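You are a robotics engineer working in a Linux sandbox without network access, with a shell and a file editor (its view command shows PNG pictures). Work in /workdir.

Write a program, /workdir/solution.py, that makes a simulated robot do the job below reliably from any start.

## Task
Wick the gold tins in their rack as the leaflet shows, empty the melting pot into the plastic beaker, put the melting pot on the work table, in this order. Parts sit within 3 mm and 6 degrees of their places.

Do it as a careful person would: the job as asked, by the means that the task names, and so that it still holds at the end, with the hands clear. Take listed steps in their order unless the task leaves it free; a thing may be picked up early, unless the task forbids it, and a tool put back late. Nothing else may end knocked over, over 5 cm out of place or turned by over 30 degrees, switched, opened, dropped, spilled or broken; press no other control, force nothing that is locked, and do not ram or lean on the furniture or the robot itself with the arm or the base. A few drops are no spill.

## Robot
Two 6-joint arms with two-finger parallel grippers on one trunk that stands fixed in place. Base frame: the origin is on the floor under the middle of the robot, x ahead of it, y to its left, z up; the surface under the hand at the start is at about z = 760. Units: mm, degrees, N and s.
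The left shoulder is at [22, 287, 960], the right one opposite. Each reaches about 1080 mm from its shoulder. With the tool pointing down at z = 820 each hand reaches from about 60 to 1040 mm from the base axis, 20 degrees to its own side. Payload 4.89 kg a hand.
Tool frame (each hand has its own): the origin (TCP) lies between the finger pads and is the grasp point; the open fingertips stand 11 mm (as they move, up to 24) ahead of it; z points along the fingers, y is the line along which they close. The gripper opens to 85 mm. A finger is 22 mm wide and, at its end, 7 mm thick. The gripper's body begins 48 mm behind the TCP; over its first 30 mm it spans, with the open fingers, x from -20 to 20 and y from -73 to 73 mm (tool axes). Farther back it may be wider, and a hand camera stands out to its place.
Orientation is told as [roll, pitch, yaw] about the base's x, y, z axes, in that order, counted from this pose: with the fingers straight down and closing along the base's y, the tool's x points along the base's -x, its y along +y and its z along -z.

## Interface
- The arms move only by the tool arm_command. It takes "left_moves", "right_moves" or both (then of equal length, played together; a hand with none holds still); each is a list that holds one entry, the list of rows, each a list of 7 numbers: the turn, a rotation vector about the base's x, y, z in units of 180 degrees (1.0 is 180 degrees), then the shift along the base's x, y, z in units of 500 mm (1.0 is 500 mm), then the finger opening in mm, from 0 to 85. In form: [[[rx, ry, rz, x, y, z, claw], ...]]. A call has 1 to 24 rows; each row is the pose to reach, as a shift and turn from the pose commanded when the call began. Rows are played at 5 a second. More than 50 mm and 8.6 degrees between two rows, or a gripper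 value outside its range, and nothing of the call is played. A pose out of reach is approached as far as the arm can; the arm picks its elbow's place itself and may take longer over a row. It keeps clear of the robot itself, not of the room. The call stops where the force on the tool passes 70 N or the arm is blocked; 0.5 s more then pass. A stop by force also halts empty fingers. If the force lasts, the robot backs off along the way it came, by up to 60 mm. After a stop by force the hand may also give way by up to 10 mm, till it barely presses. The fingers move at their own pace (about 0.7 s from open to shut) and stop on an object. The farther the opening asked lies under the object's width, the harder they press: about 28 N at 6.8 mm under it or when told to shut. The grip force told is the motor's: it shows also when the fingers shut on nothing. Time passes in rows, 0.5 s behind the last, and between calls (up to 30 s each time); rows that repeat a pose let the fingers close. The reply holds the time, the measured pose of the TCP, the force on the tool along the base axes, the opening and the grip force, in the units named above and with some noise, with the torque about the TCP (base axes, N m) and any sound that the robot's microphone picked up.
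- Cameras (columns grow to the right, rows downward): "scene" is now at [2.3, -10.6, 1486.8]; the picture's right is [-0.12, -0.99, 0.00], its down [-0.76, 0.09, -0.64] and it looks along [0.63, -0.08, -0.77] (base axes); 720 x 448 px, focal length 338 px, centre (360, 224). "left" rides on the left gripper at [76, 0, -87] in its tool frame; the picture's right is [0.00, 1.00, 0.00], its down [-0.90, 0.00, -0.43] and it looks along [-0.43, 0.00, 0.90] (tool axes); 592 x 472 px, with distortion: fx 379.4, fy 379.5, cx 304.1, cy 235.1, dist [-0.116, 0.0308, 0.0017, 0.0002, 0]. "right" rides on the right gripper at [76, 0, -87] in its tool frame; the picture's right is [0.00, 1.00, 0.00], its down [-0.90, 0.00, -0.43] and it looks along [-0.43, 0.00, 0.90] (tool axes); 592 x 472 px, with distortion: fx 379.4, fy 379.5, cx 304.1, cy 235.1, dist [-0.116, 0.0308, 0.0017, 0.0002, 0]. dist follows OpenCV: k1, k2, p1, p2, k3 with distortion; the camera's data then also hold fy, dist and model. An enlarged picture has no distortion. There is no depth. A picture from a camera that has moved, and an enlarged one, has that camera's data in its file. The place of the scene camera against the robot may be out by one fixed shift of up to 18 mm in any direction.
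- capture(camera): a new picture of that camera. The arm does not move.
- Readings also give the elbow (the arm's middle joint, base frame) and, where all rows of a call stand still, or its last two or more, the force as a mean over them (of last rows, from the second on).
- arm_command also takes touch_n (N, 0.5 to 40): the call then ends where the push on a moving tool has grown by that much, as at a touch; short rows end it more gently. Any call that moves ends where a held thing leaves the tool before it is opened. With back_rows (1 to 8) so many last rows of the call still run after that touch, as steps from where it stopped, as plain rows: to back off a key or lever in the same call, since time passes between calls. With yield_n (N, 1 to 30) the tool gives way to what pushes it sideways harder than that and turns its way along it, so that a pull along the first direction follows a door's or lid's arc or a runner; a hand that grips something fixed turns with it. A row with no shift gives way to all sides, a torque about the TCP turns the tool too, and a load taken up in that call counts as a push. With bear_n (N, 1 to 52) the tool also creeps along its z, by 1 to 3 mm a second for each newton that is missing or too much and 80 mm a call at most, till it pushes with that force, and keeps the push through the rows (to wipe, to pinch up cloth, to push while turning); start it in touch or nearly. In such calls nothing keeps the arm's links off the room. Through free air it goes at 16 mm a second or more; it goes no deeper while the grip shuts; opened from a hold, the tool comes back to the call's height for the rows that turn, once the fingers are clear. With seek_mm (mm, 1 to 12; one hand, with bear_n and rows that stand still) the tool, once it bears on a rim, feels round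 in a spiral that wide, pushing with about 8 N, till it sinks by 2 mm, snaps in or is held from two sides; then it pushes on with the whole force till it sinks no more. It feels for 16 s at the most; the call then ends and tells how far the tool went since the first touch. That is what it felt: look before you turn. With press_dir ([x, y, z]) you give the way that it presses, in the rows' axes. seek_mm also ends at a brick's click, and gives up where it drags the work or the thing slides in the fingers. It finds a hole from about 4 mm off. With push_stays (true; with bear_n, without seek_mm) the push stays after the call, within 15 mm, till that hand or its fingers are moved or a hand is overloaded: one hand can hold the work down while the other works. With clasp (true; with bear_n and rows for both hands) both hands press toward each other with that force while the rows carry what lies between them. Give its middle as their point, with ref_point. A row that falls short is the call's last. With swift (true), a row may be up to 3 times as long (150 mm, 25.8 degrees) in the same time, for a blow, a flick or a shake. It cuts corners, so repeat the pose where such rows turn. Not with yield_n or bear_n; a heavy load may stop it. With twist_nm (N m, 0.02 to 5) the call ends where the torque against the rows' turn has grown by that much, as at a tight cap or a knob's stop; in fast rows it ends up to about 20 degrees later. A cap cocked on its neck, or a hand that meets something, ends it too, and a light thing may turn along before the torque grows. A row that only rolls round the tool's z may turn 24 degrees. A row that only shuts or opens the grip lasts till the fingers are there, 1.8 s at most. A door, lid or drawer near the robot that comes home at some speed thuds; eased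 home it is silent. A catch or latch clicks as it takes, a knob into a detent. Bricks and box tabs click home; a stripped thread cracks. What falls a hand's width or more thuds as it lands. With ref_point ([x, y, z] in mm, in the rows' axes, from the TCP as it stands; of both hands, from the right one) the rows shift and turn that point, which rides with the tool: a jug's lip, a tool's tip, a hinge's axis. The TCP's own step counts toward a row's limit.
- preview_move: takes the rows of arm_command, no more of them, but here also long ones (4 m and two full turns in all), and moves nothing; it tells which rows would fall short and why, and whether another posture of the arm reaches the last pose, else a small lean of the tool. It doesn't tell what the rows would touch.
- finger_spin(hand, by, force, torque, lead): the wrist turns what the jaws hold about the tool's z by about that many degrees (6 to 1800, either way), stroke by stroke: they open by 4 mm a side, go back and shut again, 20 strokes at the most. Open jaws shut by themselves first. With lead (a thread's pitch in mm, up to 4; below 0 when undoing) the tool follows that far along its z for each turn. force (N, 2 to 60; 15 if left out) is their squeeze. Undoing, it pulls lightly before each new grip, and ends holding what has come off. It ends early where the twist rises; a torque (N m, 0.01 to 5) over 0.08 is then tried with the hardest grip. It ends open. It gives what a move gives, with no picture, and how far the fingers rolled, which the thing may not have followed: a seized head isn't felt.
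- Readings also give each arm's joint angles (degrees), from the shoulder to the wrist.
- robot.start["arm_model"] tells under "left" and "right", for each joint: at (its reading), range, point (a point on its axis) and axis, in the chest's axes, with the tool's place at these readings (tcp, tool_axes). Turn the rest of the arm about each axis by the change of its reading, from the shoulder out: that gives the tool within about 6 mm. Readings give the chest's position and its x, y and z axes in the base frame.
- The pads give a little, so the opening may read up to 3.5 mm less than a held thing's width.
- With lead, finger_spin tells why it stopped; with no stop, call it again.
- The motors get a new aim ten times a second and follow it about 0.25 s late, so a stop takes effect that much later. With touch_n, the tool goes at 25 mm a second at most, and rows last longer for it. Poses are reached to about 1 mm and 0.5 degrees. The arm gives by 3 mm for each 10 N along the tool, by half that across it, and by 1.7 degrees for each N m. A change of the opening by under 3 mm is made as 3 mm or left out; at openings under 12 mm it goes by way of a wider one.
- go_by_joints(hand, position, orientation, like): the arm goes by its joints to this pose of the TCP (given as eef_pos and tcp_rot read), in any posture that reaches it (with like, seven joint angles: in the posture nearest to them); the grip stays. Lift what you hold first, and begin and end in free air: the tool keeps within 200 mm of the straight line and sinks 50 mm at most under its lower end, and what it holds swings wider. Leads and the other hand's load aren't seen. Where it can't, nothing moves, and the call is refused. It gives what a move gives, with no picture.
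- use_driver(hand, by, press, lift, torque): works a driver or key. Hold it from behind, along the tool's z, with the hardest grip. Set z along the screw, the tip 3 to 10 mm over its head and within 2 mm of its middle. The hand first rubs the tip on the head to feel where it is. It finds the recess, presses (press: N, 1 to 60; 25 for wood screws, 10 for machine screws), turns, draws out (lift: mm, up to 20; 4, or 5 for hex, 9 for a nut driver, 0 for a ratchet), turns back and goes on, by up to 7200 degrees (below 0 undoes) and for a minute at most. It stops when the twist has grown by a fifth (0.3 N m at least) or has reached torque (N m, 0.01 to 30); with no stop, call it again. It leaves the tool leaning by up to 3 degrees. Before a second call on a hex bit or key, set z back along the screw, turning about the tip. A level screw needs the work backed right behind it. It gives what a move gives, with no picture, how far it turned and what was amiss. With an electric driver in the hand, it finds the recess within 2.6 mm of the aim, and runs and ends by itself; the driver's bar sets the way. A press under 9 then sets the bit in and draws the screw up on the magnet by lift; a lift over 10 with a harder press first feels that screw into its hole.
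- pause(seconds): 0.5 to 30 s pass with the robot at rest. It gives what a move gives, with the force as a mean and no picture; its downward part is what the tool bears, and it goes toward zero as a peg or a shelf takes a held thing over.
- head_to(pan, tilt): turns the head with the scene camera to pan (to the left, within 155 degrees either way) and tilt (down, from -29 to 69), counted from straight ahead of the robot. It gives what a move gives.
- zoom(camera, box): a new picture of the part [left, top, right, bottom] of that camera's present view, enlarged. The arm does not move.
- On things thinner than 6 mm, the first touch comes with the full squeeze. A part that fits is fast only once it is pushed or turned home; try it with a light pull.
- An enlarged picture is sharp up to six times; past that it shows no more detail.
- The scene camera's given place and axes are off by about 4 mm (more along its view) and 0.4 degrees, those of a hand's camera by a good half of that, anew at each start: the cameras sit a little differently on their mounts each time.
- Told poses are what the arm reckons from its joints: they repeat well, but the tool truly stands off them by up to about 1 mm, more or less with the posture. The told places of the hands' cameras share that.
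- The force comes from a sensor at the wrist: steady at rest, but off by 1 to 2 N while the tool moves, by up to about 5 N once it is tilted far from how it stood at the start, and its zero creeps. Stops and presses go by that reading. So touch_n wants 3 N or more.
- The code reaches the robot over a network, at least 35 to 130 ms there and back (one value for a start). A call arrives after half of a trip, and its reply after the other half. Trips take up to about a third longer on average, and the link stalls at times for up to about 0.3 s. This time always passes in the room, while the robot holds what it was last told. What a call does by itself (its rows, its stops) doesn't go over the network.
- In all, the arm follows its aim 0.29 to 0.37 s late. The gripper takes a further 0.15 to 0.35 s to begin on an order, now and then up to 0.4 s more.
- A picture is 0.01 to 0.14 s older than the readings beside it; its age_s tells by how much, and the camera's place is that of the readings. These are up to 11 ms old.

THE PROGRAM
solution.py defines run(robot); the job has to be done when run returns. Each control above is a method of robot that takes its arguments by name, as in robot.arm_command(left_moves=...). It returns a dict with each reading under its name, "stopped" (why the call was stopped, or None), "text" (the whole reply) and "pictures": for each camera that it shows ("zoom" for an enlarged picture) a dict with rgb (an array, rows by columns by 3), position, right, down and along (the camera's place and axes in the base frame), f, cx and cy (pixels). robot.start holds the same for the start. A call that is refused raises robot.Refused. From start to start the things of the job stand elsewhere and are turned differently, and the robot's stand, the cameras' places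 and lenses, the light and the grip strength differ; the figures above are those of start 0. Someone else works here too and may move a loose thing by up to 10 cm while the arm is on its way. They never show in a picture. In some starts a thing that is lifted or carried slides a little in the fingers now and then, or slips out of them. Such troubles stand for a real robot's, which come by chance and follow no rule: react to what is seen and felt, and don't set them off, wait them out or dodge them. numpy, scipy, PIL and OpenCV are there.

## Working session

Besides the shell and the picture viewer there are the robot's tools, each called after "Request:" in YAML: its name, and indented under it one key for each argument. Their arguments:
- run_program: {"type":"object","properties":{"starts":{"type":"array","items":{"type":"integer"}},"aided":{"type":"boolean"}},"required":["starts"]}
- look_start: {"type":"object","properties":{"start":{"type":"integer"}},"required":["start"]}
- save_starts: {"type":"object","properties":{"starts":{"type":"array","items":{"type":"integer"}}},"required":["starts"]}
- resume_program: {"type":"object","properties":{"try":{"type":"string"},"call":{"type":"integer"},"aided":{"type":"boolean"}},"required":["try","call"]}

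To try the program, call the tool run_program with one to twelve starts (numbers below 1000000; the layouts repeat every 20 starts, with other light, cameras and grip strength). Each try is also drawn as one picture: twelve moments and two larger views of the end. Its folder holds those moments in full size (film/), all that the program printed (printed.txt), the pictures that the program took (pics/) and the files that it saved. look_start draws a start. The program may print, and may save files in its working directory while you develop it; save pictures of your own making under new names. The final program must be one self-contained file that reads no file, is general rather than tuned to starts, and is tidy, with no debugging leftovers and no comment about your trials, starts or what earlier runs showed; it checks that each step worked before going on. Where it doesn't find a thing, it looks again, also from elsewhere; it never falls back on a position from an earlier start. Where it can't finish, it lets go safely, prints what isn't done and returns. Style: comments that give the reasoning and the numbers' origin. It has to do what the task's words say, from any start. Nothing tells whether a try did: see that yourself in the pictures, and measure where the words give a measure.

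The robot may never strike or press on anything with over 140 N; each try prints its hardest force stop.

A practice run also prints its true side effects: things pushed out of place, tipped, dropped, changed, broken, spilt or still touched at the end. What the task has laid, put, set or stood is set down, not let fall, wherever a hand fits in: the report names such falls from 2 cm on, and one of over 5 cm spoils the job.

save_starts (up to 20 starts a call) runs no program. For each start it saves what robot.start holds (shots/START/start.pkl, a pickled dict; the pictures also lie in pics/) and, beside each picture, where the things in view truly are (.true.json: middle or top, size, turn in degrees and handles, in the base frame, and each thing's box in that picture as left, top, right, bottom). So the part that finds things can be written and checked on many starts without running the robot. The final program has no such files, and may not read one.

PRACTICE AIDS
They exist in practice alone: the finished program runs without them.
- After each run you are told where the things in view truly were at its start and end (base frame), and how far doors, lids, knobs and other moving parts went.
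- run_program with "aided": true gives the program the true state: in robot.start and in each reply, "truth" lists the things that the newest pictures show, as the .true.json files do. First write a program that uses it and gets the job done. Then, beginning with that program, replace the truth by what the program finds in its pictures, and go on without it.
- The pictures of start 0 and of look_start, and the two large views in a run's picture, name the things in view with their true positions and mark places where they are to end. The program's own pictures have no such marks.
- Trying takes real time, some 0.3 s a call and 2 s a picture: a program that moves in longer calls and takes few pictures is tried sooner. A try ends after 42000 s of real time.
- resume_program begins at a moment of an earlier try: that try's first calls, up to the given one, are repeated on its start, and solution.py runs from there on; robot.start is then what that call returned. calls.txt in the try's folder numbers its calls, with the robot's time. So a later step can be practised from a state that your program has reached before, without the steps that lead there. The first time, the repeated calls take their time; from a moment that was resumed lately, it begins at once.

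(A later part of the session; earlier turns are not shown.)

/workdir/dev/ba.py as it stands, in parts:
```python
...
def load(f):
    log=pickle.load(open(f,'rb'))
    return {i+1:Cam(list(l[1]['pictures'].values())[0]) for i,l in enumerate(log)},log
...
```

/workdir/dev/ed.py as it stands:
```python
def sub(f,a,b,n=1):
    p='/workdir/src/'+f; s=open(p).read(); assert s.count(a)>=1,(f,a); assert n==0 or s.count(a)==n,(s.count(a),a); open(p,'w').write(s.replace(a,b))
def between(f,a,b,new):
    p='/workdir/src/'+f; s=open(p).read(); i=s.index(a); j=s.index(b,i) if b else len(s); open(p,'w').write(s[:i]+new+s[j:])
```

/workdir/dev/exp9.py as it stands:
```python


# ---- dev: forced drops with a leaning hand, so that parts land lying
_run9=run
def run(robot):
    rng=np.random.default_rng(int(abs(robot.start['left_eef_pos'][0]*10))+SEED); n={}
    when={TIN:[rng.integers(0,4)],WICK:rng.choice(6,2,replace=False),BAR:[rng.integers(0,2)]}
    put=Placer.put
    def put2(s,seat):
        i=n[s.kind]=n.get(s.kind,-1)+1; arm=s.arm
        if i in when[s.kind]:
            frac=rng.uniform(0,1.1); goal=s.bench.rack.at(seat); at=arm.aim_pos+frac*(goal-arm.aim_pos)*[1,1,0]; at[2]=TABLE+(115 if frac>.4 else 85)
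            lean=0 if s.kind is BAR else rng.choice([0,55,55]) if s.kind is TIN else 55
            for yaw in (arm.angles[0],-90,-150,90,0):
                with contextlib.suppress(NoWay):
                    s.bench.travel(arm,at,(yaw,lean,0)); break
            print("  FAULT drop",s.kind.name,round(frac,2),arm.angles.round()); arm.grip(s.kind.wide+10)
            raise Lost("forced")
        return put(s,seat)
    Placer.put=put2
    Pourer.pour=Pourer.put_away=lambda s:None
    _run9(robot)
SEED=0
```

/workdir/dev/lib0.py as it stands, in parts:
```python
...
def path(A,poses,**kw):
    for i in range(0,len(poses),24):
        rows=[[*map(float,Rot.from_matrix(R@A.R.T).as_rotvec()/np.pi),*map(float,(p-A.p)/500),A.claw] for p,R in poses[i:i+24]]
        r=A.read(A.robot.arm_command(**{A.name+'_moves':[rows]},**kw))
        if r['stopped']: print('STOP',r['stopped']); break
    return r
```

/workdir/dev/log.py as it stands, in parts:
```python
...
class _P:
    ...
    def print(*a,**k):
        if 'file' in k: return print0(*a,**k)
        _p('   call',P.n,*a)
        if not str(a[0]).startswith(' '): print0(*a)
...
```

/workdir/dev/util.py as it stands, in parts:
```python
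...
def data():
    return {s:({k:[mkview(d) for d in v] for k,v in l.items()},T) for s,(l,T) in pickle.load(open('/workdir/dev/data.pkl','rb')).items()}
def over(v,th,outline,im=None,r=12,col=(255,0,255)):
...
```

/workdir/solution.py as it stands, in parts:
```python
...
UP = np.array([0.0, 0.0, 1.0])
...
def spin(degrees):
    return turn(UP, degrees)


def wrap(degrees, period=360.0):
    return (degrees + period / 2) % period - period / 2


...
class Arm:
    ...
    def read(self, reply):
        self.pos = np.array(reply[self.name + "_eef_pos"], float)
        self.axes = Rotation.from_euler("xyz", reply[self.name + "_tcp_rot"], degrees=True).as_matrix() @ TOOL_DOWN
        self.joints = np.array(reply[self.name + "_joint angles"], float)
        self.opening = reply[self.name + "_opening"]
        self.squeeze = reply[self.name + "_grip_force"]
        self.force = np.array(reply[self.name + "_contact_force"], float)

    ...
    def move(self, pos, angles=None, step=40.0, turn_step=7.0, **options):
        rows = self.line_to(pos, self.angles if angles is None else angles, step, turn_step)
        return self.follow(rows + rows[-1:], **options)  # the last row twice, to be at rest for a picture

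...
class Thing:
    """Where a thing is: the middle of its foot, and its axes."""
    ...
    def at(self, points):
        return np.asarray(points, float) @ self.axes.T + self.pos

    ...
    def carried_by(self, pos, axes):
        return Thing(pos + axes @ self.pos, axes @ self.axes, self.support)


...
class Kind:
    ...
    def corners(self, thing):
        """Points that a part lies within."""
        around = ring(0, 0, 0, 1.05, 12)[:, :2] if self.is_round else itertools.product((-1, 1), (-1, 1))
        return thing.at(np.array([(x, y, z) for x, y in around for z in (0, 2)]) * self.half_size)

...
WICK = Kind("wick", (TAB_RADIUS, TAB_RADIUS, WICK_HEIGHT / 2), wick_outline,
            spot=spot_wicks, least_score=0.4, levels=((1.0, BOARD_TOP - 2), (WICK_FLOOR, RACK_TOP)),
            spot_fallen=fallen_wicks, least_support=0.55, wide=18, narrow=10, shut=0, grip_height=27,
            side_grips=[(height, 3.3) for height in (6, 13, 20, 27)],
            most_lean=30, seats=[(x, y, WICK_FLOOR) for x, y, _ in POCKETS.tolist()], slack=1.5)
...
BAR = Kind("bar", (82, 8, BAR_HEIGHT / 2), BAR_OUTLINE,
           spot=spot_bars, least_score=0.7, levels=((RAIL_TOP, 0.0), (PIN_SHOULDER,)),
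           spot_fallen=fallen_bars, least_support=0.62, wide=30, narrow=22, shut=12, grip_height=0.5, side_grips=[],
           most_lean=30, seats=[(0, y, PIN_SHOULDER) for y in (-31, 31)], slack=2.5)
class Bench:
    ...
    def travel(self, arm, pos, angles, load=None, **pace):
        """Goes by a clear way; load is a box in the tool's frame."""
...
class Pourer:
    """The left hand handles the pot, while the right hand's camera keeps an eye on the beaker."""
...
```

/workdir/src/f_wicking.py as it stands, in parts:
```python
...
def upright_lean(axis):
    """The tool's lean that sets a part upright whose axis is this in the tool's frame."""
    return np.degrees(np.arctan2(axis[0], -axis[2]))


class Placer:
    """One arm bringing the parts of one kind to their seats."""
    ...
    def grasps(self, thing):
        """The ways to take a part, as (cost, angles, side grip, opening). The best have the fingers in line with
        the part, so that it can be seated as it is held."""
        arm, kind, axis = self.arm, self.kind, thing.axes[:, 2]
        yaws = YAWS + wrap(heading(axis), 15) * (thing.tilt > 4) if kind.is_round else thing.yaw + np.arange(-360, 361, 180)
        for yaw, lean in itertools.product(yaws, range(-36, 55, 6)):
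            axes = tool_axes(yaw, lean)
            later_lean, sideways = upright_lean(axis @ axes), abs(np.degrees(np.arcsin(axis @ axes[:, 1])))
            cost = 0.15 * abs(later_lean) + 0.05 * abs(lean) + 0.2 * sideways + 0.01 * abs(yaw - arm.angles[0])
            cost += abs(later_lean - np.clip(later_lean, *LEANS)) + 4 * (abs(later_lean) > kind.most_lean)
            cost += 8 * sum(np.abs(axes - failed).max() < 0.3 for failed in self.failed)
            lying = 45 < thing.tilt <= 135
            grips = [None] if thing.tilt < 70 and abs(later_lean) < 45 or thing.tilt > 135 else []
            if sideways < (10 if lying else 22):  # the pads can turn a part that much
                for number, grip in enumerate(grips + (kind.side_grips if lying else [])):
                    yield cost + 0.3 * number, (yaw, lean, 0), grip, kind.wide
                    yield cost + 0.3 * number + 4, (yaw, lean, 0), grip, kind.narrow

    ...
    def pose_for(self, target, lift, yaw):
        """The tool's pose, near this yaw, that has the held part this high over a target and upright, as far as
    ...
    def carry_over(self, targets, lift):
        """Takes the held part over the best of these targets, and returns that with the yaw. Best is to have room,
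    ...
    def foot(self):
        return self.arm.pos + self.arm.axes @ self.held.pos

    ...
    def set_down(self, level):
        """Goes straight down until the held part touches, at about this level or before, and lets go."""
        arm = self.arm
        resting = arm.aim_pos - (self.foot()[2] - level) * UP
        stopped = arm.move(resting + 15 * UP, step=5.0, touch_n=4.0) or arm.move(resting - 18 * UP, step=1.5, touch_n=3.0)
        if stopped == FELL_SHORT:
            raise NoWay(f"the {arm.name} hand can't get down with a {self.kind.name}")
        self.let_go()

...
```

```bash
cd /workdir; python3 - <<'EOF'
import sys; sys.path.insert(0,'/workdir/dev')
from ed import *
sub('f_wicking.py','''later_lean, sideways = upright_lean(axis @ axes), abs(np.degrees(np.arcsin(axis @ axes[:, 1])))''','''later_lean, sideways = upright_lean(axis @ axes), np.degrees(np.arcsin(min(abs(axis @ axes[:, 1]), 1)))''')
sub('f_wicking.py','''        resting = arm.aim_pos - (self.foot()[2] - level) * UP
''','''        lowest = self.kind.corners(self.held.carried_by(arm.pos, arm.axes))[:, 2].min()
        resting = arm.aim_pos - (lowest - level) * UP
''')
EOF
cat > dev/exp10.py <<'EOF'


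# ---- dev: knock a placed wick (before or after its bar is on), no pour
_run10=run
def run(robot):
    rng=np.random.default_rng(int(abs(robot.start['left_eef_pos'][0]*10))); done=[]
    mode=int(abs(robot.start['right_eef_pos'][0]*10))%3
    put=Placer.put; stands=Placer.wick_stands
    def push(s,seat,by,height,way):
        arm=s.arm; b=s.bench; at=b.rack.at(seat); d=spin(way)[:,0]; arm.claw=0
        b.travel(arm,at-22*d+110*UP,(wrap(way,180),0,0)); arm.move(at-22*d+(height+24)*UP,step=5.0,touch_n=4.0)
        arm.move(at+(by-12)*d+(height+24)*UP,step=3.0,touch_n=4.0); arm.move(arm.aim_pos-5*d+80*UP,step=10.0); arm.claw=30
        print("  FAULT push",seat,by,height)
    def put2(s,seat):
        b=s.bench
        if s.kind is BAR and mode==0 and not done and len(b.placed[BAR])==1:
            # displace a wick with the held bar's underside
            done.append(1); w=[q for q in WICK.seats if q[1]==seat[1]][0]; t=Thing(b.rack.at(seat),b.rack.axes)
            t,yaw=s.carry_over([t],39); side=b.rack.axes[:,1]*np.sign(seat[1])
            s.arm.move(*s.pose_for(Thing(t.pos+22*side,t.axes),39,yaw),step=5.0); s.arm.move(*s.pose_for(Thing(t.pos+22*side,t.axes),14,yaw),step=3.0,touch_n=4.0)
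            s.arm.move(*s.pose_for(Thing(t.pos+14*side,t.axes),14,yaw),step=3.0,touch_n=4.0); s.arm.move(s.arm.aim_pos+30*UP,step=5.0)
        return put(s,seat)
    def stands2(s,seat):
        b=s.bench
        if not done and mode==1 and not b.placed[BAR]:
            done.append(1); push(s,seat,rng.uniform(4,14),30,b.rack.yaw+90*rng.choice([-1,1])); push(s,WICK.seats[3],25,30,b.rack.yaw+90)
        if not done and mode!=1 and len(b.placed[BAR])==(1 if mode==2 else 2) and any(q[1]==seat[1] for q in b.placed[BAR]):
            done.append(1); print("  FAULT false alarm",seat); return False
        return stands(s,seat)
    Placer.wick_stands=stands2
    Pourer.pour=Pourer.put_away=lambda s:None
    print("  mode",mode)
    _run10(robot)
EOF
python3 - <<'EOF'
s=open('/workdir/dev/exp10.py').read()
i=s.index('    def put2'); j=s.index('    def stands2'); s=s[:i]+s[j:]
open('/workdir/dev/exp10.py','w').write(s)
EOF
cat > dev/exp11.py <<'EOF'


# ---- dev: forced drops (exp9) for starts whose tins came to lie upside down, wick knocks (exp10) for the others
_both=run
def run(robot):
    global _run9,_run10
    _run9=_run10=_plain
    rack=[t for t in robot.start['truth'] if t['name']=='wicking rack'] if isinstance(robot.start['truth'],list) else [t for t in robot.start['truth']['things'] if t['name']=='wicking rack']
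    x=rack[0]['centre'][0]
    (_r9 if round(x) in (535,471,466) else _r10)(robot)
EOF
printf '\n_plain=run\n' > /tmp/t0.py; printf '\n_r9=run\n' > /tmp/t1.py; printf '\n_r10=run\n' > /tmp/t2.py
./build.sh /tmp/t0.py dev/exp9.py /tmp/t1.py dev/exp10.py /tmp/t2.py dev/exp11.py dev/log.py; python3 -c "import ast;ast.parse(open('solution.py').read())"; grep -n "truth" dev/exp*.py | head -3
```

```text
dev/exp11.py:8:    rack=[t for t in robot.start['truth'] if t['name']=='wicking rack'] if isinstance(robot.start['truth'],list) else [t for t in robot.start['truth']['things'] if t['name']=='wicking rack']
dev/exp5.py:19:        T=robot.capture(camera=arm.name).get('truth')
```

Request:
run_program:
  starts: [231,236,239,243,244,246,248]
  aided: true

```text
start 231: the program ran to its end; ended at 958 s after 471 calls; force stops 0; side effects: none; picture: runs/035_start231/film.png
truly, at the start (base frame, mm): wicking rack middle [535.0, -16.0, 790.0], turned 165.0 degrees; gold tealight tin middle [535.0, 240.0, 773.0], turned -180.0 degrees; gold tealight tin middle [537.0, 162.0, 773.0], turned -123.0 degrees; gold tealight tin middle [427.0, 213.0, 773.0], turned 131.0 degrees; gold tealight tin middle [453.0, 132.0, 773.0], turned 7.0 degrees; tabbed wick middle [460.0, -160.0, 784.0], turned -84.0 degrees; tabbed wick middle [465.0, -204.0, 784.0], turned -84.0 degrees; tabbed wick middle [469.0, -248.0, 784.0], turned -84.0 degrees; tabbed wick middle [411.0, -259.0, 780.0], turned -14.0 degrees; wick bar middle [527.0, -219.0, 779.0], turned -84.0 degrees; wick bar middle [576.0, -214.0, 779.0], turned -84.0 degrees; melting pot middle [832.0, 324.0, 864.0], turned -109.0 degrees; plastic beaker middle [698.0, 150.0, 805.0], turned -37.0 degrees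; work table top [815.0, -323.0, 760.0], turned -90.0 degrees; tin board middle [484.0, 183.0, 764.0], turned -90.0 degrees
truly, at the end (base frame, mm): wicking rack middle [535.0, -16.0, 790.0], turned 165.0 degrees; gold tealight tin middle [513.0, 22.0, 781.0], turned -74.0 degrees; gold tealight tin middle [497.0, -38.0, 781.0], turned -122.0 degrees; gold tealight tin middle [573.0, 5.0, 781.0], turned -124.0 degrees; gold tealight tin middle [557.0, -54.0, 781.0], turned 7.0 degrees; tabbed wick middle [573.0, 5.0, 793.0], turned -84.0 degrees; tabbed wick middle [557.0, -55.0, 793.0], turned -77.0 degrees; tabbed wick middle [497.0, -39.0, 793.0], turned 35.0 degrees; wick bar middle [527.0, -47.0, 800.0], turned -15.0 degrees; wick bar middle [543.0, 13.0, 800.0], turned -15.0 degrees; melting pot middle [832.0, 324.0, 864.0], turned -109.0 degrees; plastic beaker middle [698.0, 150.0, 805.0], turned -37.0 degrees; work table top [815.0, -323.0, 760.0], turned -90.0 degrees; wicking leaflet middle [609.0, -560.0, 893.0], turned -87.0 degrees
truly, parts that move: power strip switch turns from -12 (shut) to 12 (open) degrees: 12 at the start, 12 to 12 on the way, 12 at the end; heat dial turns from 0 (shut) to 180 (open) degrees: 0 at the start, 0 to 0 on the way, 0 at the end
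The tins are wicked, the wax is in the beaker and the melting pot stands on the table.

start 236: the program ran to its end; ended at 823 s after 298 calls; force stops 0; side effects: none; picture: runs/035_start236/film.png
truly, at the start (base frame, mm): wicking rack middle [471.0, 80.0, 790.0], turned 141.0 degrees; gold tealight tin middle [475.0, 322.0, 773.0], turned -85.0 degrees; gold tealight tin middle [482.0, 250.0, 773.0], turned -85.0 degrees; gold tealight tin middle [381.0, 331.0, 773.0], turned 68.0 degrees; gold tealight tin middle [410.0, 243.0, 773.0], turned -85.0 degrees; tabbed wick middle [357.0, -116.0, 780.0], turned 160.0 degrees; tabbed wick middle [395.0, -113.0, 784.0], turned -90.0 degrees; tabbed wick middle [389.0, -238.0, 780.0], turned -83.0 degrees; tabbed wick middle [395.0, -201.0, 784.0], turned -90.0 degrees; wick bar middle [455.0, -135.0, 779.0], turned -90.0 degrees; wick bar middle [505.0, -135.0, 779.0], turned -90.0 degrees; melting pot middle [787.0, 423.0, 864.0], turned -101.0 degrees; plastic beaker middle [602.0, 244.0, 805.0], turned 145.0 degrees; work table top [765.0, -223.0, 760.0], turned -90.0 degrees
truly, at the end (base frame, mm): wicking rack middle [471.0, 80.0, 790.0], turned 141.0 degrees; gold tealight tin middle [384.0, 162.0, 779.0], turned -26.0 degrees; gold tealight tin middle [476.0, 36.0, 781.0], turned -103.0 degrees; gold tealight tin middle [381.0, 331.0, 773.0], turned 68.0 degrees; gold tealight tin middle [515.0, 85.0, 781.0], turned -84.0 degrees; tabbed wick middle [357.0, -116.0, 780.0], turned 160.0 degrees; tabbed wick middle [395.0, -113.0, 784.0], turned -90.0 degrees; tabbed wick middle [389.0, -238.0, 780.0], turned -83.0 degrees; tabbed wick middle [395.0, -201.0, 784.0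], turned -90.0 degrees; wick bar middle [455.0, -135.0, 779.0], turned -90.0 degrees; wick bar middle [505.0, -135.0, 779.0], turned -90.0 degrees; melting pot middle [787.0, 423.0, 864.0], turned -101.0 degrees; plastic beaker middle [602.0, 244.0, 805.0], turned 145.0 degrees; work table top [765.0, -223.0, 760.0], turned -90.0 degrees; wicking leaflet middle [560.0, -458.0, 893.0], turned -87.0 degrees; power strip switch middle [606.0, 536.0, 790.0], turned to 12.0 degrees (shut -12.0, open 12.0)
truly, parts that move: power strip switch turns from -12 (shut) to 12 (open) degrees: 12 at the start, 12 to 12 on the way, 12 at the end
Stopped, as not all tins could be put in place. Not done: seating the tins, standing the wicks and laying the bars, emptying the melting pot, putting the melting pot on the table.

start 239: the program ran to its end; ended at 659 s after 257 calls; force stops 0; side effects: none; picture: runs/035_start239/film.png
truly, at the start (base frame, mm): wicking rack middle [466.0, 33.0, 790.0], turned -128.0 degrees; gold tealight tin middle [511.0, 289.0, 773.0], turned 3.0 degrees; gold tealight tin middle [536.0, 182.0, 773.0], turned -13.0 degrees; gold tealight tin middle [457.0, 273.0, 773.0], turned -92.0 degrees; gold tealight tin middle [478.0, 200.0, 773.0], turned -15.0 degrees; tabbed wick middle [542.0, -236.0, 780.0], turned -79.0 degrees; tabbed wick middle [403.0, -168.0, 784.0], turned -94.0 degrees; tabbed wick middle [363.0, -238.0, 780.0], turned -37.0 degrees; tabbed wick middle [363.0, -278.0, 780.0], turned -54.0 degrees; wick bar middle [462.0, -194.0, 779.0], turned -94.0 degrees; wick bar middle [512.0, -197.0, 779.0], turned -94.0 degrees; melting pot middle [781.0, 375.0, 864.0], turned -100.0 degrees; plastic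 beaker middle [664.0, 215.0, 805.0], turned 97.0 degrees; work table top [765.0, -272.0, 760.0], turned -90.0 degrees; wick board middle [457.0, -193.0, 767.0], turned -94.0 degrees; fringed coaster middle [718.0, -184.0, 762.0], turned -90.0 degrees
truly, at the end (base frame, mm): wicking rack middle [466.0, 33.0, 790.0], turned -128.0 degrees; gold tealight tin middle [511.0, 289.0, 773.0], turned 3.0 degrees; gold tealight tin middle [471.0, -11.0, 781.0], turned -13.0 degrees; gold tealight tin middle [457.0, 273.0, 773.0], turned -92.0 degrees; gold tealight tin middle [546.0, 174.0, 783.0], turned 76.0 degrees; tabbed wick middle [542.0, -236.0, 780.0], turned -79.0 degrees; tabbed wick middle [403.0, -168.0, 784.0], turned -94.0 degrees; tabbed wick middle [363.0, -238.0, 780.0], turned -37.0 degrees; tabbed wick middle [363.0, -278.0, 780.0], turned -54.0 degrees; wick bar middle [462.0, -194.0, 779.0], turned -94.0 degrees; wick bar middle [512.0, -197.0, 779.0], turned -94.0 degrees; melting pot middle [781.0, 375.0, 864.0], turned -100.0 degrees; plastic beaker middle [664.0, 215.0, 805.0], turned 97.0 degrees; work table top [765.0, -272.0, 760.0], turned -90.0 degrees; wicking leaflet middle [561.0, -520.0, 893.0], turned -91.0 degrees; power strip switch middle [599.0, 487.0, 790.0], turned to 12.0 degrees (shut -12.0, open 12.0)
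truly, parts that move: power strip switch turns from -12 (shut) to 12 (open) degrees: 12 at the start, 12 to 12 on the way, 12 at the end; heat dial turns from 0 (shut) to 180 (open) degrees: 0 at the start, 0 to 0 on the way, 0 at the end
Stopped, as not all tins could be put in place. Not done: seating the tins, standing the wicks and laying the bars, emptying the melting pot, putting the melting pot on the table.

start 243: the program ran to its end; ended at 685 s after 387 calls; force stops 0; side effects: none; picture: runs/035_start243/film.png
truly, at the start (base frame, mm): wicking rack middle [443.0, -15.0, 790.0], turned -89.0 degrees; gold tealight tin middle [443.0, 227.0, 773.0], turned -85.0 degrees; gold tealight tin middle [449.0, 155.0, 773.0], turned -85.0 degrees; gold tealight tin middle [372.0, 221.0, 773.0], turned -85.0 degrees; gold tealight tin middle [359.0, 156.0, 773.0], turned 22.0 degrees; tabbed wick middle [360.0, -251.0, 784.0], turned -89.0 degrees; wick bar middle [420.0, -228.0, 779.0], turned -89.0 degrees; wick bar middle [470.0, -228.0, 779.0], turned -89.0 degrees; melting pot middle [750.0, 332.0, 864.0], turned -100.0 degrees; plastic beaker middle [590.0, 139.0, 805.0], turned -131.0 degrees; work table top [715.0, -323.0, 760.0], turned -90.0 degrees; wick board middle [415.0, -228.0, 767.0], turned -89.0 degrees; fringed coaster middle [668.0, -234.0, 762.0], turned -90.0 degrees
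truly, at the end (base frame, mm): wicking rack middle [443.0, -15.0, 790.0], turned -89.0 degrees; gold tealight tin middle [412.0, 15.0, 781.0], turned -101.0 degrees; gold tealight tin middle [413.0, -47.0, 781.0], turned -145.0 degrees; gold tealight tin middle [474.0, 16.0, 781.0], turned -70.0 degrees; gold tealight tin middle [475.0, -46.0, 781.0], turned 36.0 degrees; tabbed wick middle [474.0, -46.0, 793.0], turned 98.0 degrees; tabbed wick middle [412.0, 16.0, 793.0], turned -165.0 degrees; wick bar middle [474.0, -15.0, 800.0], turned -90.0 degrees; wick bar middle [412.0, -15.0, 800.0], turned -89.0 degrees; melting pot middle [750.0, 332.0, 864.0], turned -100.0 degrees; plastic beaker middle [590.0, 139.0, 805.0], turned -131.0 degrees; work table top [715.0, -323.0, 760.0], turned -90.0 degrees; wicking leaflet middle [441.0, -580.0, 893.0], turned -93.0 degrees; power strip switch middle [568.0, 443.0, 790.0], turned to 12.0 degrees (shut -12.0, open 12.0); empty tealight tin middle [699.0, 578.0, 870.0], turned -107.0 degrees; empty tealight tin middle [725.0, 506.0, 868.0], turned -93.0 degrees
truly, parts that move: power strip switch turns from -12 (shut) to 12 (open) degrees: 12 at the start, 12 to 12 on the way, 12 at the end; heat dial turns from 0 (shut) to 180 (open) degrees: 0 at the start, 0 to 0 on the way, 0 at the end
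The tins are wicked, the wax is in the beaker and the melting pot stands on the table.

start 244: the program ran to its end; ended at 774 s after 413 calls; force stops 0; side effects: none; picture: runs/035_start244/film.png
truly, at the start (base frame, mm): wicking rack middle [606.0, -53.0, 790.0], turned 13.0 degrees; gold tealight tin middle [596.0, 174.0, 773.0], turned -98.0 degrees; gold tealight tin middle [590.0, 117.0, 773.0], turned 67.0 degrees; gold tealight tin middle [525.0, 184.0, 773.0], turned -98.0 degrees; gold tealight tin middle [507.0, 123.0, 773.0], turned 129.0 degrees; tabbed wick middle [457.0, -176.0, 780.0], turned -158.0 degrees; tabbed wick middle [459.0, -235.0, 780.0], turned -1.0 degrees; tabbed wick middle [644.0, -156.0, 780.0], turned 9.0 degrees; tabbed wick middle [456.0, -290.0, 780.0], turned -114.0 degrees; wick bar middle [555.0, -235.0, 779.0], turned -90.0 degrees; wick bar middle [605.0, -235.0, 779.0], turned -90.0 degrees; melting pot middle [876.0, 326.0, 864.0], turned -106.0 degrees; plastic beaker middle [733.0, 152.0, 805.0], turned 167.0 degrees; work table top [865.0, -323.0, 760.0], turned -90.0 degrees; tin board middle [556.0, 143.0, 764.0], turned -98.0 degrees; wick board middle [550.0, -235.0, 767.0], turned -90.0 degrees
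truly, at the end (base frame, mm): wicking rack middle [606.0, -53.0, 790.0], turned 13.0 degrees; gold tealight tin middle [568.0, -30.0, 781.0], turned -173.0 degrees; gold tealight tin middle [583.0, -90.0, 781.0], turned 60.0 degrees; gold tealight tin middle [629.0, -16.0, 781.0], turned -99.0 degrees; gold tealight tin middle [643.0, -76.0, 781.0], turned 128.0 degrees; tabbed wick middle [629.0, -16.0, 793.0], turned -158.0 degrees; tabbed wick middle [643.0, -77.0, 793.0], turned 0.0 degrees; tabbed wick middle [569.0, -29.0, 793.0], turned 9.0 degrees; tabbed wick middle [583.0, -91.0, 793.0], turned -113.0 degrees; wick bar middle [613.0, -83.0, 800.0], turned 13.0 degrees; wick bar middle [599.0, -23.0, 800.0], turned 13.0 degrees; melting pot middle [876.0, 326.0, 864.0], turned -106.0 degrees; plastic beaker middle [733.0, 152.0, 805.0], turned 167.0 degrees; work table top [865.0, -323.0, 760.0], turned -90.0 degrees; wicking leaflet middle [573.0, -568.0, 893.0], turned -98.0 degrees
truly, parts that move: power strip switch turns from -12 (shut) to 12 (open) degrees: 12 at the start, 12 to 12 on the way, 12 at the end
The tins are wicked, the wax is in the beaker and the melting pot stands on the table.

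start 246: the program ran to its end; ended at 687 s after 375 calls; force stops 0; side effects: none; picture: runs/035_start246/film.png
truly, at the start (base frame, mm): wicking rack middle [440.0, -134.0, 790.0], turned -173.0 degrees; gold tealight tin middle [449.0, 68.0, 773.0], turned 180.0 degrees; gold tealight tin middle [440.0, 1.0, 773.0], turned 19.0 degrees; gold tealight tin middle [370.0, 104.0, 773.0], turned -129.0 degrees; gold tealight tin middle [376.0, 0.0, 773.0], turned -169.0 degrees; tabbed wick middle [354.0, -439.0, 780.0], turned -154.0 degrees; tabbed wick middle [371.0, -260.0, 784.0], turned 43.0 degrees; tabbed wick middle [307.0, -236.0, 780.0], turned 7.0 degrees; tabbed wick middle [371.0, -392.0, 784.0], turned -90.0 degrees; wick bar middle [431.0, -326.0, 779.0], turned -90.0 degrees; wick bar middle [481.0, -327.0, 779.0], turned -90.0 degrees; melting pot middle [732.0, 224.0, 864.0], turned -109.0 degrees; plastic beaker middle [614.0, 31.0, 810.0], turned 43.0 degrees; work table top [715.0, -422.0, 760.0], turned -90.0 degrees; wick board middle [426.0, -326.0, 767.0], turned -90.0 degrees; wicking leaflet middle [480.0, -678.0, 893.0], turned -90.0 degrees
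truly, at the end (base frame, mm): wicking rack middle [440.0, -134.0, 790.0], turned -173.0 degrees; gold tealight tin middle [407.0, -107.0, 781.0], turned 120.0 degrees; gold tealight tin middle [414.0, -168.0, 781.0], turned 19.0 degrees; gold tealight tin middle [467.0, -100.0, 781.0], turned -129.0 degrees; gold tealight tin middle [476.0, -161.0, 781.0], turned -168.0 degrees; tabbed wick middle [413.0, -169.0, 793.0], turned -154.0 degrees; tabbed wick middle [466.0, -100.0, 793.0], turned 45.0 degrees; tabbed wick middle [474.0, -161.0, 793.0], turned 7.0 degrees; tabbed wick middle [406.0, -107.0, 793.0], turned -90.0 degrees; wick bar middle [436.0, -103.0, 800.0], turned 7.0 degrees; wick bar middle [444.0, -165.0, 800.0], turned 7.0 degrees; melting pot middle [732.0, 224.0, 864.0], turned -109.0 degrees; plastic beaker middle [614.0, 31.0, 810.0], turned 43.0 degrees; work table top [715.0, -422.0, 760.0], turned -90.0 degrees; empty tealight tin middle [699.0, 478.0, 870.0], turned -107.0 degrees; empty tealight tin middle [700.0, 446.0, 855.0], turned -90.0 degrees
truly, parts that move: power strip switch turns from -12 (shut) to 12 (open) degrees: 12 at the start, 12 to 12 on the way, 12 at the end; heat dial turns from 0 (shut) to 180 (open) degrees: 0 at the start, 0 to 0 on the way, 0 at the end
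The tins are wicked, the wax is in the beaker and the melting pot stands on the table.

start 248: the program ran to its end; ended at 1444 s after 824 calls; force stops 0; side effects: none; picture: runs/035_start248/film.png
truly, at the start (base frame, mm): wicking rack middle [469.0, -72.0, 790.0], turned -73.0 degrees; gold tealight tin middle [454.0, 167.0, 773.0], turned -86.0 degrees; gold tealight tin middle [459.0, 96.0, 773.0], turned -86.0 degrees; gold tealight tin middle [382.0, 162.0, 773.0], turned -86.0 degrees; gold tealight tin middle [387.0, 90.0, 773.0], turned -86.0 degrees; tabbed wick middle [493.0, -258.0, 780.0], turned -48.0 degrees; tabbed wick middle [345.0, -263.0, 784.0], turned -90.0 degrees; tabbed wick middle [366.0, -383.0, 780.0], turned -165.0 degrees; tabbed wick middle [312.0, -363.0, 780.0], turned 20.0 degrees; wick bar middle [405.0, -285.0, 779.0], turned -90.0 degrees; wick bar middle [455.0, -285.0, 779.0], turned -90.0 degrees; melting pot middle [731.0, 275.0, 864.0], turned -104.0 degrees; plastic beaker middle [688.0, 100.0, 816.0], turned -118.0 degrees; work table top [715.0, -373.0, 760.0], turned -90.0 degrees; wick board middle [400.0, -285.0, 767.0], turned -90.0 degrees
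truly, at the end (base frame, mm): wicking rack middle [469.0, -72.0, 790.0], turned -73.0 degrees; gold tealight tin middle [431.0, -52.0, 781.0], turned -85.0 degrees; gold tealight tin middle [448.0, -111.0, 781.0], turned -147.0 degrees; gold tealight tin middle [489.0, -33.0, 781.0], turned -86.0 degrees; gold tealight tin middle [508.0, -92.0, 781.0], turned -71.0 degrees; tabbed wick middle [489.0, -34.0, 793.0], turned -48.0 degrees; tabbed wick middle [508.0, -92.0, 793.0], turned -90.0 degrees; tabbed wick middle [430.0, -51.0, 793.0], turned -165.0 degrees; tabbed wick middle [447.0, -110.0, 793.0], turned 20.0 degrees; wick bar middle [405.0, -285.0, 779.0], turned -90.0 degrees; wick bar middle [499.0, -63.0, 800.0], turned -73.0 degrees; melting pot middle [731.0, 275.0, 864.0], turned -104.0 degrees; plastic beaker middle [688.0, 100.0, 816.0], turned -118.0 degrees; work table top [715.0, -373.0, 760.0], turned -90.0 degrees; wicking leaflet middle [508.0, -624.0, 893.0], turned -89.0 degrees; empty tealight tin middle [699.0, 528.0, 870.0], turned -107.0 degrees
truly, parts that move: power strip switch turns from -12 (shut) to 12 (open) degrees: 12 at the start, 12 to 12 on the way, 12 at the end; heat dial turns from 0 (shut) to 180 (open) degrees: 0 at the start, 0 to 0 on the way, 0 at the end
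Stopped, as the bars don't sit with a wick through each hole. Not done: standing the wicks and laying the bars, emptying the melting pot, putting the melting pot on the table.
```

```bash
cd /workdir; for s in 236 239; do echo == $s; grep -E "   call" runs/035_start$s/dev.txt | grep -vE " rack |beaker" | sed -n '/FAULT/,$p' | head -22 | cut -c1-200; done; echo == 248;  grep -E "   call" runs/035_start248/dev.txt | grep -vE " rack |beaker" | sed -n '/stands/,$p' | head -50 | cut -c1-170
```

```text
== 236
   call 72   FAULT drop tin 0.66 [ 0. 55.  0.]
   call 73   lost forced [443.9 157.9 874.9]
   call 84   note tin [386. 158. 769.] 4 [([382.1, 330.6, 772.7], 0, 0.81), ([384.7, 161.0, 778.3], 91, 0.73)]
   call 89   lost the fingers met something on their way to a tin [366.5 125.9 858.9]
   call 100   note tin [379. 151. 769.] 4 [([382.1, 330.6, 772.7], 0, 0.81), ([384.4, 160.9, 778.7], 90, 0.7)]
   call 105   lost the fingers met something on their way to a tin [367.  125.4 858.7]
   call 116   note tin [380. 151. 769.] 4 [([382.1, 330.6, 772.7], 0, 0.81), ([384.6, 160.9, 778.2], 90, 0.71)]
   call 121   lost the fingers met something on their way to a tin [366.4 125.5 858.2]
   call 132   note tin [378. 151. 769.] 4 [([382.1, 330.6, 772.7], 0, 0.81), ([384.5, 160.7, 778.5], 90, 0.68)]
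   call 138   lost the fingers met something on their way to a tin [366.8 125.8 859.1]
   call 149   note tin [380. 151. 769.] 4 [([382.1, 330.6, 772.7], 0, 0.81), ([384.7, 161.0, 778.3], 90, 0.72)]
   call 154   lost the fingers met something on their way to a tin [367.7 125.8 858. ]
   call 165   note tin [380. 151. 769.] 4 [([382.1, 330.6, 772.7], 0, 0.81), ([384.6, 160.8, 778.3], 90, 0.75)]
   call 171   lost the fingers met something on their way to a tin [367.2 125.6 858.8]
   call 182   note tin [380. 151. 769.] 4 [([382.1, 330.6, 772.7], 0, 0.81), ([384.5, 160.9, 778.4], 90, 0.72)]
   call 187   lost the fingers met something on their way to a tin [366.6 125.7 858.6]
   call 198   note tin [379. 151. 769.] 4 [([382.1, 330.6, 772.7], 0, 0.81), ([384.7, 161.1, 778.0], 91, 0.72)]
   call 204   lost the fingers met something on their way to a tin [367.1 125.9 858.2]
   call 215   note tin [380. 151. 769.] 4 [([382.1, 330.6, 772.7], 0, 0.81), ([384.5, 161.0, 778.6], 90, 0.72)]
   call 220   lost the fingers met something on their way to a tin [366.2 125.5 858.6]
   call 231   note tin [379. 151. 769.] 4 [([382.1, 330.6, 772.7], 0, 0.81), ([384.7, 160.8, 778.0], 90, 0.74)]
   call 237   lost the fingers met something on their way to a tin [366.7 126.5 858.5]
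== 239
   call 51   FAULT drop tin 0.7 [15. 55.  0.]
   call 52   lost forced [438.6  78.9 875.1]
   call 63   note tin [383.  64. 771.] 4 [([457.2, 272.8, 773.2], 0, 0.83), ([511.7, 289.5, 772.9], 0, 0.82), ([360.8, 61.6, 768.3], 175, 0.7)]
   call 65   lost a tin has been moved [307.1  73.1 844.2]
   call 76   note tin [347.  64. 771.] 4 [([457.2, 272.8, 773.2], 0, 0.83), ([511.7, 289.5, 772.9], 0, 0.82), ([360.9, 61.6, 768.6], 180, 0.72)]
   call 82   grip 37.4 10.1 [90. 54.  0.] None False
   call 85   aside [536. 182. 765.] [-15. -42.   0.]
   call 100   note tin [573. 172. 771.] 4 [([457.2, 272.8, 773.2], 0, 0.83), ([511.7, 289.5, 772.9], 0, 0.82), ([545.9, 174.5, 783.3], 90, 0.66)]
   call 102   lost a tin has been moved [566.7 169.5 867.4]
   call 113   note tin [553. 173. 771.] 4 [([511.7, 289.5, 772.9], 0, 0.82), ([457.1, 272.9, 774.3], 0, 0.91), ([546.1, 174.2, 783.2], 90, 0.62)]
   call 115   lost a tin has been moved [567.5 169.3 867.5]
   call 126   note tin [554. 173. 771.] 4 [([511.7, 289.5, 772.9], 0, 0.82), ([457.0, 273.0, 774.4], 0, 0.91), ([545.9, 174.5, 783.5], 90, 0.62)]
   call 128   lost a tin has been moved [567.2 169.5 867.5]
   call 139   note tin [553. 173. 771.] 4 [([511.7, 289.5, 772.9], 0, 0.82), ([456.9, 273.1, 774.3], 0, 0.88), ([545.8, 174.2, 783.1], 90, 0.66)]
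   call 141   lost a tin has been moved [567.1 168.8 867.1]
   call 152   note tin [553. 173. 771.] 4 [([511.7, 289.5, 772.9], 0, 0.82), ([457.1, 273.0, 774.4], 0, 0.86), ([546.0, 174.3, 783.1], 90, 0.69)]
   call 154   lost a tin has been moved [567.4 169.3 866.9]
   call 165   note tin [554. 173. 771.] 4 [([511.7, 289.5, 772.9], 0, 0.82), ([457.1, 272.9, 774.3], 0, 0.88), ([545.8, 174.5, 783.8], 90, 0.66)]
   call 167   lost a tin has been moved [567.2 169.1 868. ]
   call 178   note tin [553. 173. 771.] 4 [([511.7, 289.5, 772.9], 0, 0.82), ([457.0, 273.0, 774.0], 0, 0.89), ([546.1, 174.3, 783.1], 90, 0.68)]
   call 180   lost a tin has been moved [567.3 169.2 866.6]
   call 191   note tin [553. 173. 771.] 4 [([511.7, 289.5, 772.9], 0, 0.82), ([457.1, 273.0, 774.2], 0, 0.9), ([546.0, 174.4, 783.1], 90, 0.66)]
== 248
   call 209   stands False -13 (0.97, np.float64(0.94))
   call 212   stands False -13 (0.93, np.float64(0.23))
   call 215   stands False -13 (0.91, np.float64(0.77))
   call 218   stands False -13 (0.94, np.float64(0.19))
   call 224   grip 15.8 18.2 [-90.   0.   0.] None False
   call 234   put bar tool [ 0.36 -0.35] high 0.4 [-0.2  0.1  1.3] 15.8 18.1 [-73.3  -0.4   0. ] True
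   call 239   FAULT false alarm (-31.0, -31.0, 13.5)
   call 242   stands False -13 (0.71, np.float64(0.17))
   call 245   stands False -13 (0.91, np.float64(0.64))
   call 248   stands False -13 (0.94, np.float64(0.16))
   call 254   grip 15.8 17.3 [-73.   0.   0.] None False
   call 256   aside [ 455. -285.  774.] [-90.  -1.   0.]
   call 271   note bar [ 455. -286.  770.] 4 [([405.0, -284.8, 777.5], 0, 0.8), ([455.0, -285.4, 777.5], 0, 0.78)]
   call 281   note wick [ 407. -282.  770.] 4 []
   call 290   note wick [ 407. -282.  770.] 4 []
   call 299   note wick [468. -72. 770.] 4 [([507.5, -92.2, 793.6], 0, 0.87)]
   call 305   grip 2.3 21.5 [60.  0.  0.] None False
   call 315   put wick tool [-0.34  0.15] high 0.6 [-0.6  0.4 -0.2] 2.3 21.8 [60.  -0.8 -0.2] True
   call 323   stands False -13 (0.96, np.float64(0.95))
   call 326   stands False -13 (0.96, np.float64(0.14))
   call 329   stands False -13 (0.91, np.float64(0.6))
   call 332   stands False -13 (0.96, np.float64(0.36))
   call 338   grip 15.8 17.8 [-90.   0.   0.] None False
   call 348   put bar tool [-0.02  0.14] high 0.2 [-0.7  0.8  0. ] 15.8 18.2 [-73.5  -0.4   0. ] True
   call 356   stands True -13 (0.79, np.float64(0.85))
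   call 359   stands True -13 (0.84, np.float64(0.5))
   call 362   stands False -13 (0.91, np.float64(0.47))
   call 365   stands False -13 (0.97, np.float64(0.58))
   call 371   grip 15.8 16.7 [-90.   0.   0.] None False
   call 381   put bar tool [0.59 0.07] high 1.1 [-1.1  0.6  0.6] 15.8 17.1 [-72.8  -0.5  -0. ] True
   call 386   doubt bar
   call 398   note bar [439. -81. 770.] 4 [([439.2, -80.2, 799.8], 4, 0.66)]
   call 404   grip 15.8 17.8 [107.   0.   0.] None False
   call 406   aside [ 405. -284.  774.] [90. -0.  0.]
   call 421   note bar [ 404. -284.  770.] 4 [([405.0, -284.1, 777.4], 0, 0.77)]
   call 424   stands True -13 (0.78, np.float64(0.62))
   call 427   stands True -13 (0.82, np.float64(0.36))
   call 430   stands False -13 (0.9, np.float64(0.79))
   call 433   stands False -13 (0.93, np.float64(2.66))
   call 436   stands False 17 (0.94, np.float64(2.75))
   call 439   stands False 47 (0.93, np.float64(2.89))
   call 443   stands False -133 (0.96, np.float64(0.59))
   call 449   grip 15.8 17.3 [-89.   0.   0.] None False
   call 481   aside [ 405. -284.  774.] [-90.   0.   0.]
   call 498   note bar [ 405. -283.  770.] 4 [([405.4, -283.5, 777.7], 0, 0.77)]
   call 501   stands True -13 (0.79, np.float64(0.57))
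   call 504   stands True -13 (0.85, np.float64(0.51))
   call 507   stands False -13 (0.85, np.float64(1.31))
   call 510   stands False -13 (0.97, np.float64(2.59))
   call 513   stands False 17 (0.87, np.float64(2.02))
```

```bash
cd /workdir; sed -n '/def grasps/,/def check_grip/p' src/f_wicking.py; python3 - <<'EOF'
import pickle,numpy as np
np.set_printoptions(precision=1,suppress=True,linewidth=200)
M=pickle.load(open('/workdir/runs/035_start236/moves.pkl','rb'))
for m in [m for m in M if m[0]=='fetch'][-9:]: print(m[0],m[1],m[2],m[3],m[4],m[5],m[8],m[9],m[11])
EOF
sed -n '/call 371/,/call 398/p' runs/035_start248/dev.txt | cut -c1-150 | head -40
```

```text
    def grasps(self, thing):
        """The ways to take a part, as (cost, angles, side grip, opening). The best have the fingers in line with
        the part, so that it can be seated as it is held."""
        arm, kind, axis = self.arm, self.kind, thing.axes[:, 2]
        yaws = YAWS + wrap(heading(axis), 15) * (thing.tilt > 4) if kind.is_round else thing.yaw + np.arange(-360, 361, 180)
        for yaw, lean in itertools.product(yaws, range(-36, 55, 6)):
            axes = tool_axes(yaw, lean)
            later_lean, sideways = upright_lean(axis @ axes), np.degrees(np.arcsin(min(abs(axis @ axes[:, 1]), 1)))
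            cost = 0.15 * abs(later_lean) + 0.05 * abs(lean) + 0.2 * sideways + 0.01 * abs(yaw - arm.angles[0])
            cost += abs(later_lean - np.clip(later_lean, *LEANS)) + 4 * (abs(later_lean) > kind.most_lean)
            cost += 8 * sum(np.abs(axes - failed).max() < 0.3 for failed in self.failed)
            lying = 45 < thing.tilt <= 135
            grips = [None] if thing.tilt < 70 and abs(later_lean) < 45 or thing.tilt > 135 else []
            if sideways < (10 if lying else 22):  # the pads can turn a part that much
                for number, grip in enumerate(grips + (kind.side_grips if lying else [])):
                    yield cost + 0.3 * number, (yaw, lean, 0), grip, kind.wide
                    yield cost + 0.3 * number + 4, (yaw, lean, 0), grip, kind.narrow

    def plan_grasp(self, thing):
        obstacles, best, best_grasp = self.bench.obstacles(thing), -np.inf, None
        for cost, angles, grip, opening in sorted(self.grasps(thing), key=lambda grasp: grasp[0]):
            if 10 - cost > best:
                pos = self.grasp_pose(thing, angles, grip)
                gap = min(clearance(self.arm, pos + shift, angles, opening, obstacles)
                          for shift in (0, -HOVER * tool_axes(*angles)[:, 2], HOVER * UP))
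                # 10 mm of room is enough. The obstacles are taken a little large and the fingers feel their
                # way, so as a last resort a slight overlap is tried.
                worth = np.interp(gap, [-2.5, 0.5, 3, 10], [-25, 0, 6, 10]) - cost
                if gap > -2.5 and worth > best:
                    best, best_grasp = worth, (angles, grip, opening)
        if best_grasp is None:
            raise Trouble(f"there is no room to grip a {self.kind.name}")
        return best_grasp

    def fetch(self, thing):
        bench, arm, kind = self.bench, self.arm, self.kind
        angles, grip, arm.claw = self.plan_grasp(thing)
        self.failed.append(tool_axes(*angles))  # until the part is up
        try:
            bench.travel(arm, self.grasp_pose(thing, angles, grip) - HOVER * tool_axes(*angles)[:, 2], angles)
        except NoWay as trouble:
            raise Lost(f"a {kind.name} can't be reached that way") from trouble
        bench.loose[kind].remove(thing)
        # One picture tells the depth less well than the several that found the part.
        seen = fit(kind.outline, thing, [arm.look(kind.corners(thing), 10)], (3, 3, 0, 0, 0, 0 if kind.is_round else 3))
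        if seen.support < 0.45:
            self.failed.pop()
            raise Lost(f"a {kind.name} has been moved")
        if not kind.is_round:
            angles = (angles[0] + wrap(seen.yaw - thing.yaw, 180), angles[1], 0)
        pos, ahead = self.grasp_pose(seen, angles, grip), tool_axes(*angles)[:, 2]
        touched = arm.move(pos - 30 * ahead, angles, step=10.0, touch_n=8.0) or arm.move(pos, step=4.0, touch_n=4.0)
        if touched and np.linalg.norm(arm.pos - pos) > 2.5:
            arm.move(pos - HOVER * ahead, step=10.0)
            raise Lost(f"the fingers met something on their way to a {kind.name}")
        if touched:  # on the table, beside a part that lies flat
            arm.move(arm.pos + UP)
        arm.grip(kind.shut)
        self.held = seen.seen_from(arm.pos, arm.axes)
        # The pads have centred the part and turned it into their plane.
        self.held.pos[1] = 0
        self.held.axes = Rotation.align_vectors([self.held.axes[:, 2] * [1, 0, 1]], [self.held.axes[:, 2]])[0].as_matrix() @ self.held.axes
        arm.move(pos + HOVER * UP, step=20.0)
        print("  grip", arm.opening, arm.squeeze, np.round(angles), grip, bool(touched))
        self.check_grip()
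        self.failed.clear()

    def check_grip(self):
fetch left 688.7 [374.2 141.1 822.1] [ 63.1 -24.    0. ] [373.9 141.2 821.8] [-0.4 -1.4 -1.3] 52.4 {'touch_n': 8.0}
fetch left 691.3 [379.7 152.  794.7] [ 63.1 -24.    0. ] [377.6 148.6 802.8] [-0.8 -1.1 -0.8] 52.4 {'touch_n': 4.0}
fetch left 694.3 [366.8 126.6 858.7] [ 63.1 -24.    0. ] [367.1 126.9 858.8] [-0.4 -1.2 -1.9] 52.4 {}
fetch left 738.5 [374.  140.9 822. ] [-116.8   24.     0. ] [373.8 141.  821.4] [-0.6 -1.4 -1.4] 52.4 {'touch_n': 8.0}
fetch left 741.0 [379.5 151.8 794.6] [-116.8   24.     0. ] [378.  148.8 802.7] [-0.2 -1.2 -1.4] 52.4 {'touch_n': 4.0}
fetch left 744.0 [366.7 126.4 858.5] [-116.8   24.     0. ] [366.9 126.4 858.9] [-1.  -1.  -1.9] 52.4 {}
fetch left 782.3 [374.1 141.1 822. ] [ 63. -24.   0.] [373.6 140.7 822. ] [-0.6 -1.2 -1.1] 52.4 {'touch_n': 8.0}
fetch left 784.9 [379.6 151.9 794.6] [ 63. -24.   0.] [378.3 148.9 802.8] [-0.8 -1.9 -0.9] 52.4 {'touch_n': 4.0}
fetch left 787.9 [366.7 126.6 858.5] [ 63. -24.   0.] [366.  126.4 858. ] [-0.4 -1.1 -2.5] 52.4 {}
   call 371   grip 15.8 16.7 [-90.   0.   0.] None False
   call 374   rack [468.44 -72.08 758.72] 107.2 0.72
455 t684 measure_held BAR_OUTLINE [ 0.42  0.21 23.36] d [-0.05  0.21 -1.2 ] rot [-0.   0.3 -0.1] s0.83
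   call 381   put bar tool [0.59 0.07] high 1.1 [-1.1  0.6  0.6] 15.8 17.1 [-72.8  -0.5  -0. ] True
   call 385   rack [468.2  -71.64 759.21] 106.9 0.67
466 t702 look_at_seat BAR_OUTLINE [438.54 -80.25 797.35] d [-0.29  1.    2.64] rot [-0.   2.4 -0.2] s0.92
   call 386   doubt bar
   call 388   rack [467.64 -71.99 759.49] 107.2 0.69
   call 390   rack [468.18 -71.88 759.34] 106.8 0.74
487 t725 measure BAR_OUTLINE [437.15 -73.81 795.79] d [ 0.32  1.44 -0.17] rot [ 0.  0. -1.] s0.60
488 t725 fit_freely BAR_OUTLINE [437.91 -74.66 797.69] d [ 1.08 -0.1   1.67] rot [-1.9 -7.5 -0. ] s0.51
489 t725 fit_freely BAR_OUTLINE [438.11 -75.05 797.18] d [ 1.88 -0.14  1.16] rot [  2.9 -15.3  -0.2] s0.50
490 t725 fit_freely BAR_OUTLINE [438.17 -73.95 795.11] d [ 1.94  1.65 -0.91] rot [  6.5 -14.3  -1. ] s0.58
491 t725 fit_freely BAR_OUTLINE [437.08 -77.29 795.72] d [ 0.25 -1.34 -0.3 ] rot [2.8 5.7 0.4] s0.40
492 t725 fit_freely BAR_OUTLINE [439.14 -75.93 795.25] d [ 1.71 -0.33 -0.77] rot [ 5.7 -2.  -0.9] s0.45
493 t725 fit_freely BAR_OUTLINE [438.14 -75.05 796.27] d [ 0.71 -0.14  0.25] rot [-1.6  2.7 -0.5] s0.55
494 t725 measure BAR_OUTLINE [498.08 -62.53 795.26] d [ 1.25  0.72 -0.7 ] rot [ 0.   0.  -1.2] s0.83
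495 t725 fit_freely BAR_OUTLINE [439.51 -80.14 795.77] d [0.57 0.83 4.3 ] rot [ 1.2 -3.9 -0.1] s0.76
496 t725 fit_freely BAR_OUTLINE [439.49 -80.13 795.8 ] d [0.55 0.85 0.33] rot [ 1.1 -3.9 -0.2] s0.75
497 t725 fit_freely BAR_OUTLINE [439.48 -80.14 795.83] d [ 0.53  0.86 -3.65] rot [ 1.1 -3.9 -0.2] s0.74
498 t725 fit_freely BAR_OUTLINE [439.5  -80.12 795.77] d [ 1.   -0.54  4.29] rot [ 1.2 -3.9 -0.2] s0.76
499 t725 fit_freely BAR_OUTLINE [439.48 -80.13 795.82] d [ 0.97 -0.53  0.34] rot [ 1.1 -3.9 -0.2] s0.74
500 t725 fit_freely BAR_OUTLINE [439.5  -80.13 795.79] d [ 0.98 -0.51 -3.69] rot [ 1.1 -3.9 -0.2] s0.76
501 t725 fit_freely BAR_OUTLINE [497.07 -62.7  796.86] d [ 0.94 -0.37  0.21] rot [-4.6 -1.7 -0.9] s0.70
502 t725 fit_freely BAR_OUTLINE [496.8  -62.76 798.13] d [ 0.52  0.02 -2.49] rot [-3.  -3.4 -0.6] s0.63
503 t725 fit_freely BAR_OUTLINE [497.07 -62.68 801.68] d [ 0.63  0.55 -2.91] rot [ 1.5 -8.8 -1.3] s0.40
504 t725 fit_freely BAR_OUTLINE [ 517.49 -120.26  792.7 ] d [0.83 2.17 3.64] rot [ 0.2 -3.9  0.5] s0.42
505 t725 fit_freely BAR_OUTLINE [ 517.42 -120.27  792.77] d [ 0.6   2.61 -0.26] rot [-0.2 -3.3  0.7] s0.42
506 t725 fit_freely BAR_OUTLINE [ 517.91 -124.91  793.74] d [ 0.94 -1.59 -3.26] rot [-2.4 -2.3 -0. ] s0.39
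   call 398   note bar [439. -81. 770.] 4 [([439.2, -80.2, 799.8], 4, 0.66)]
```

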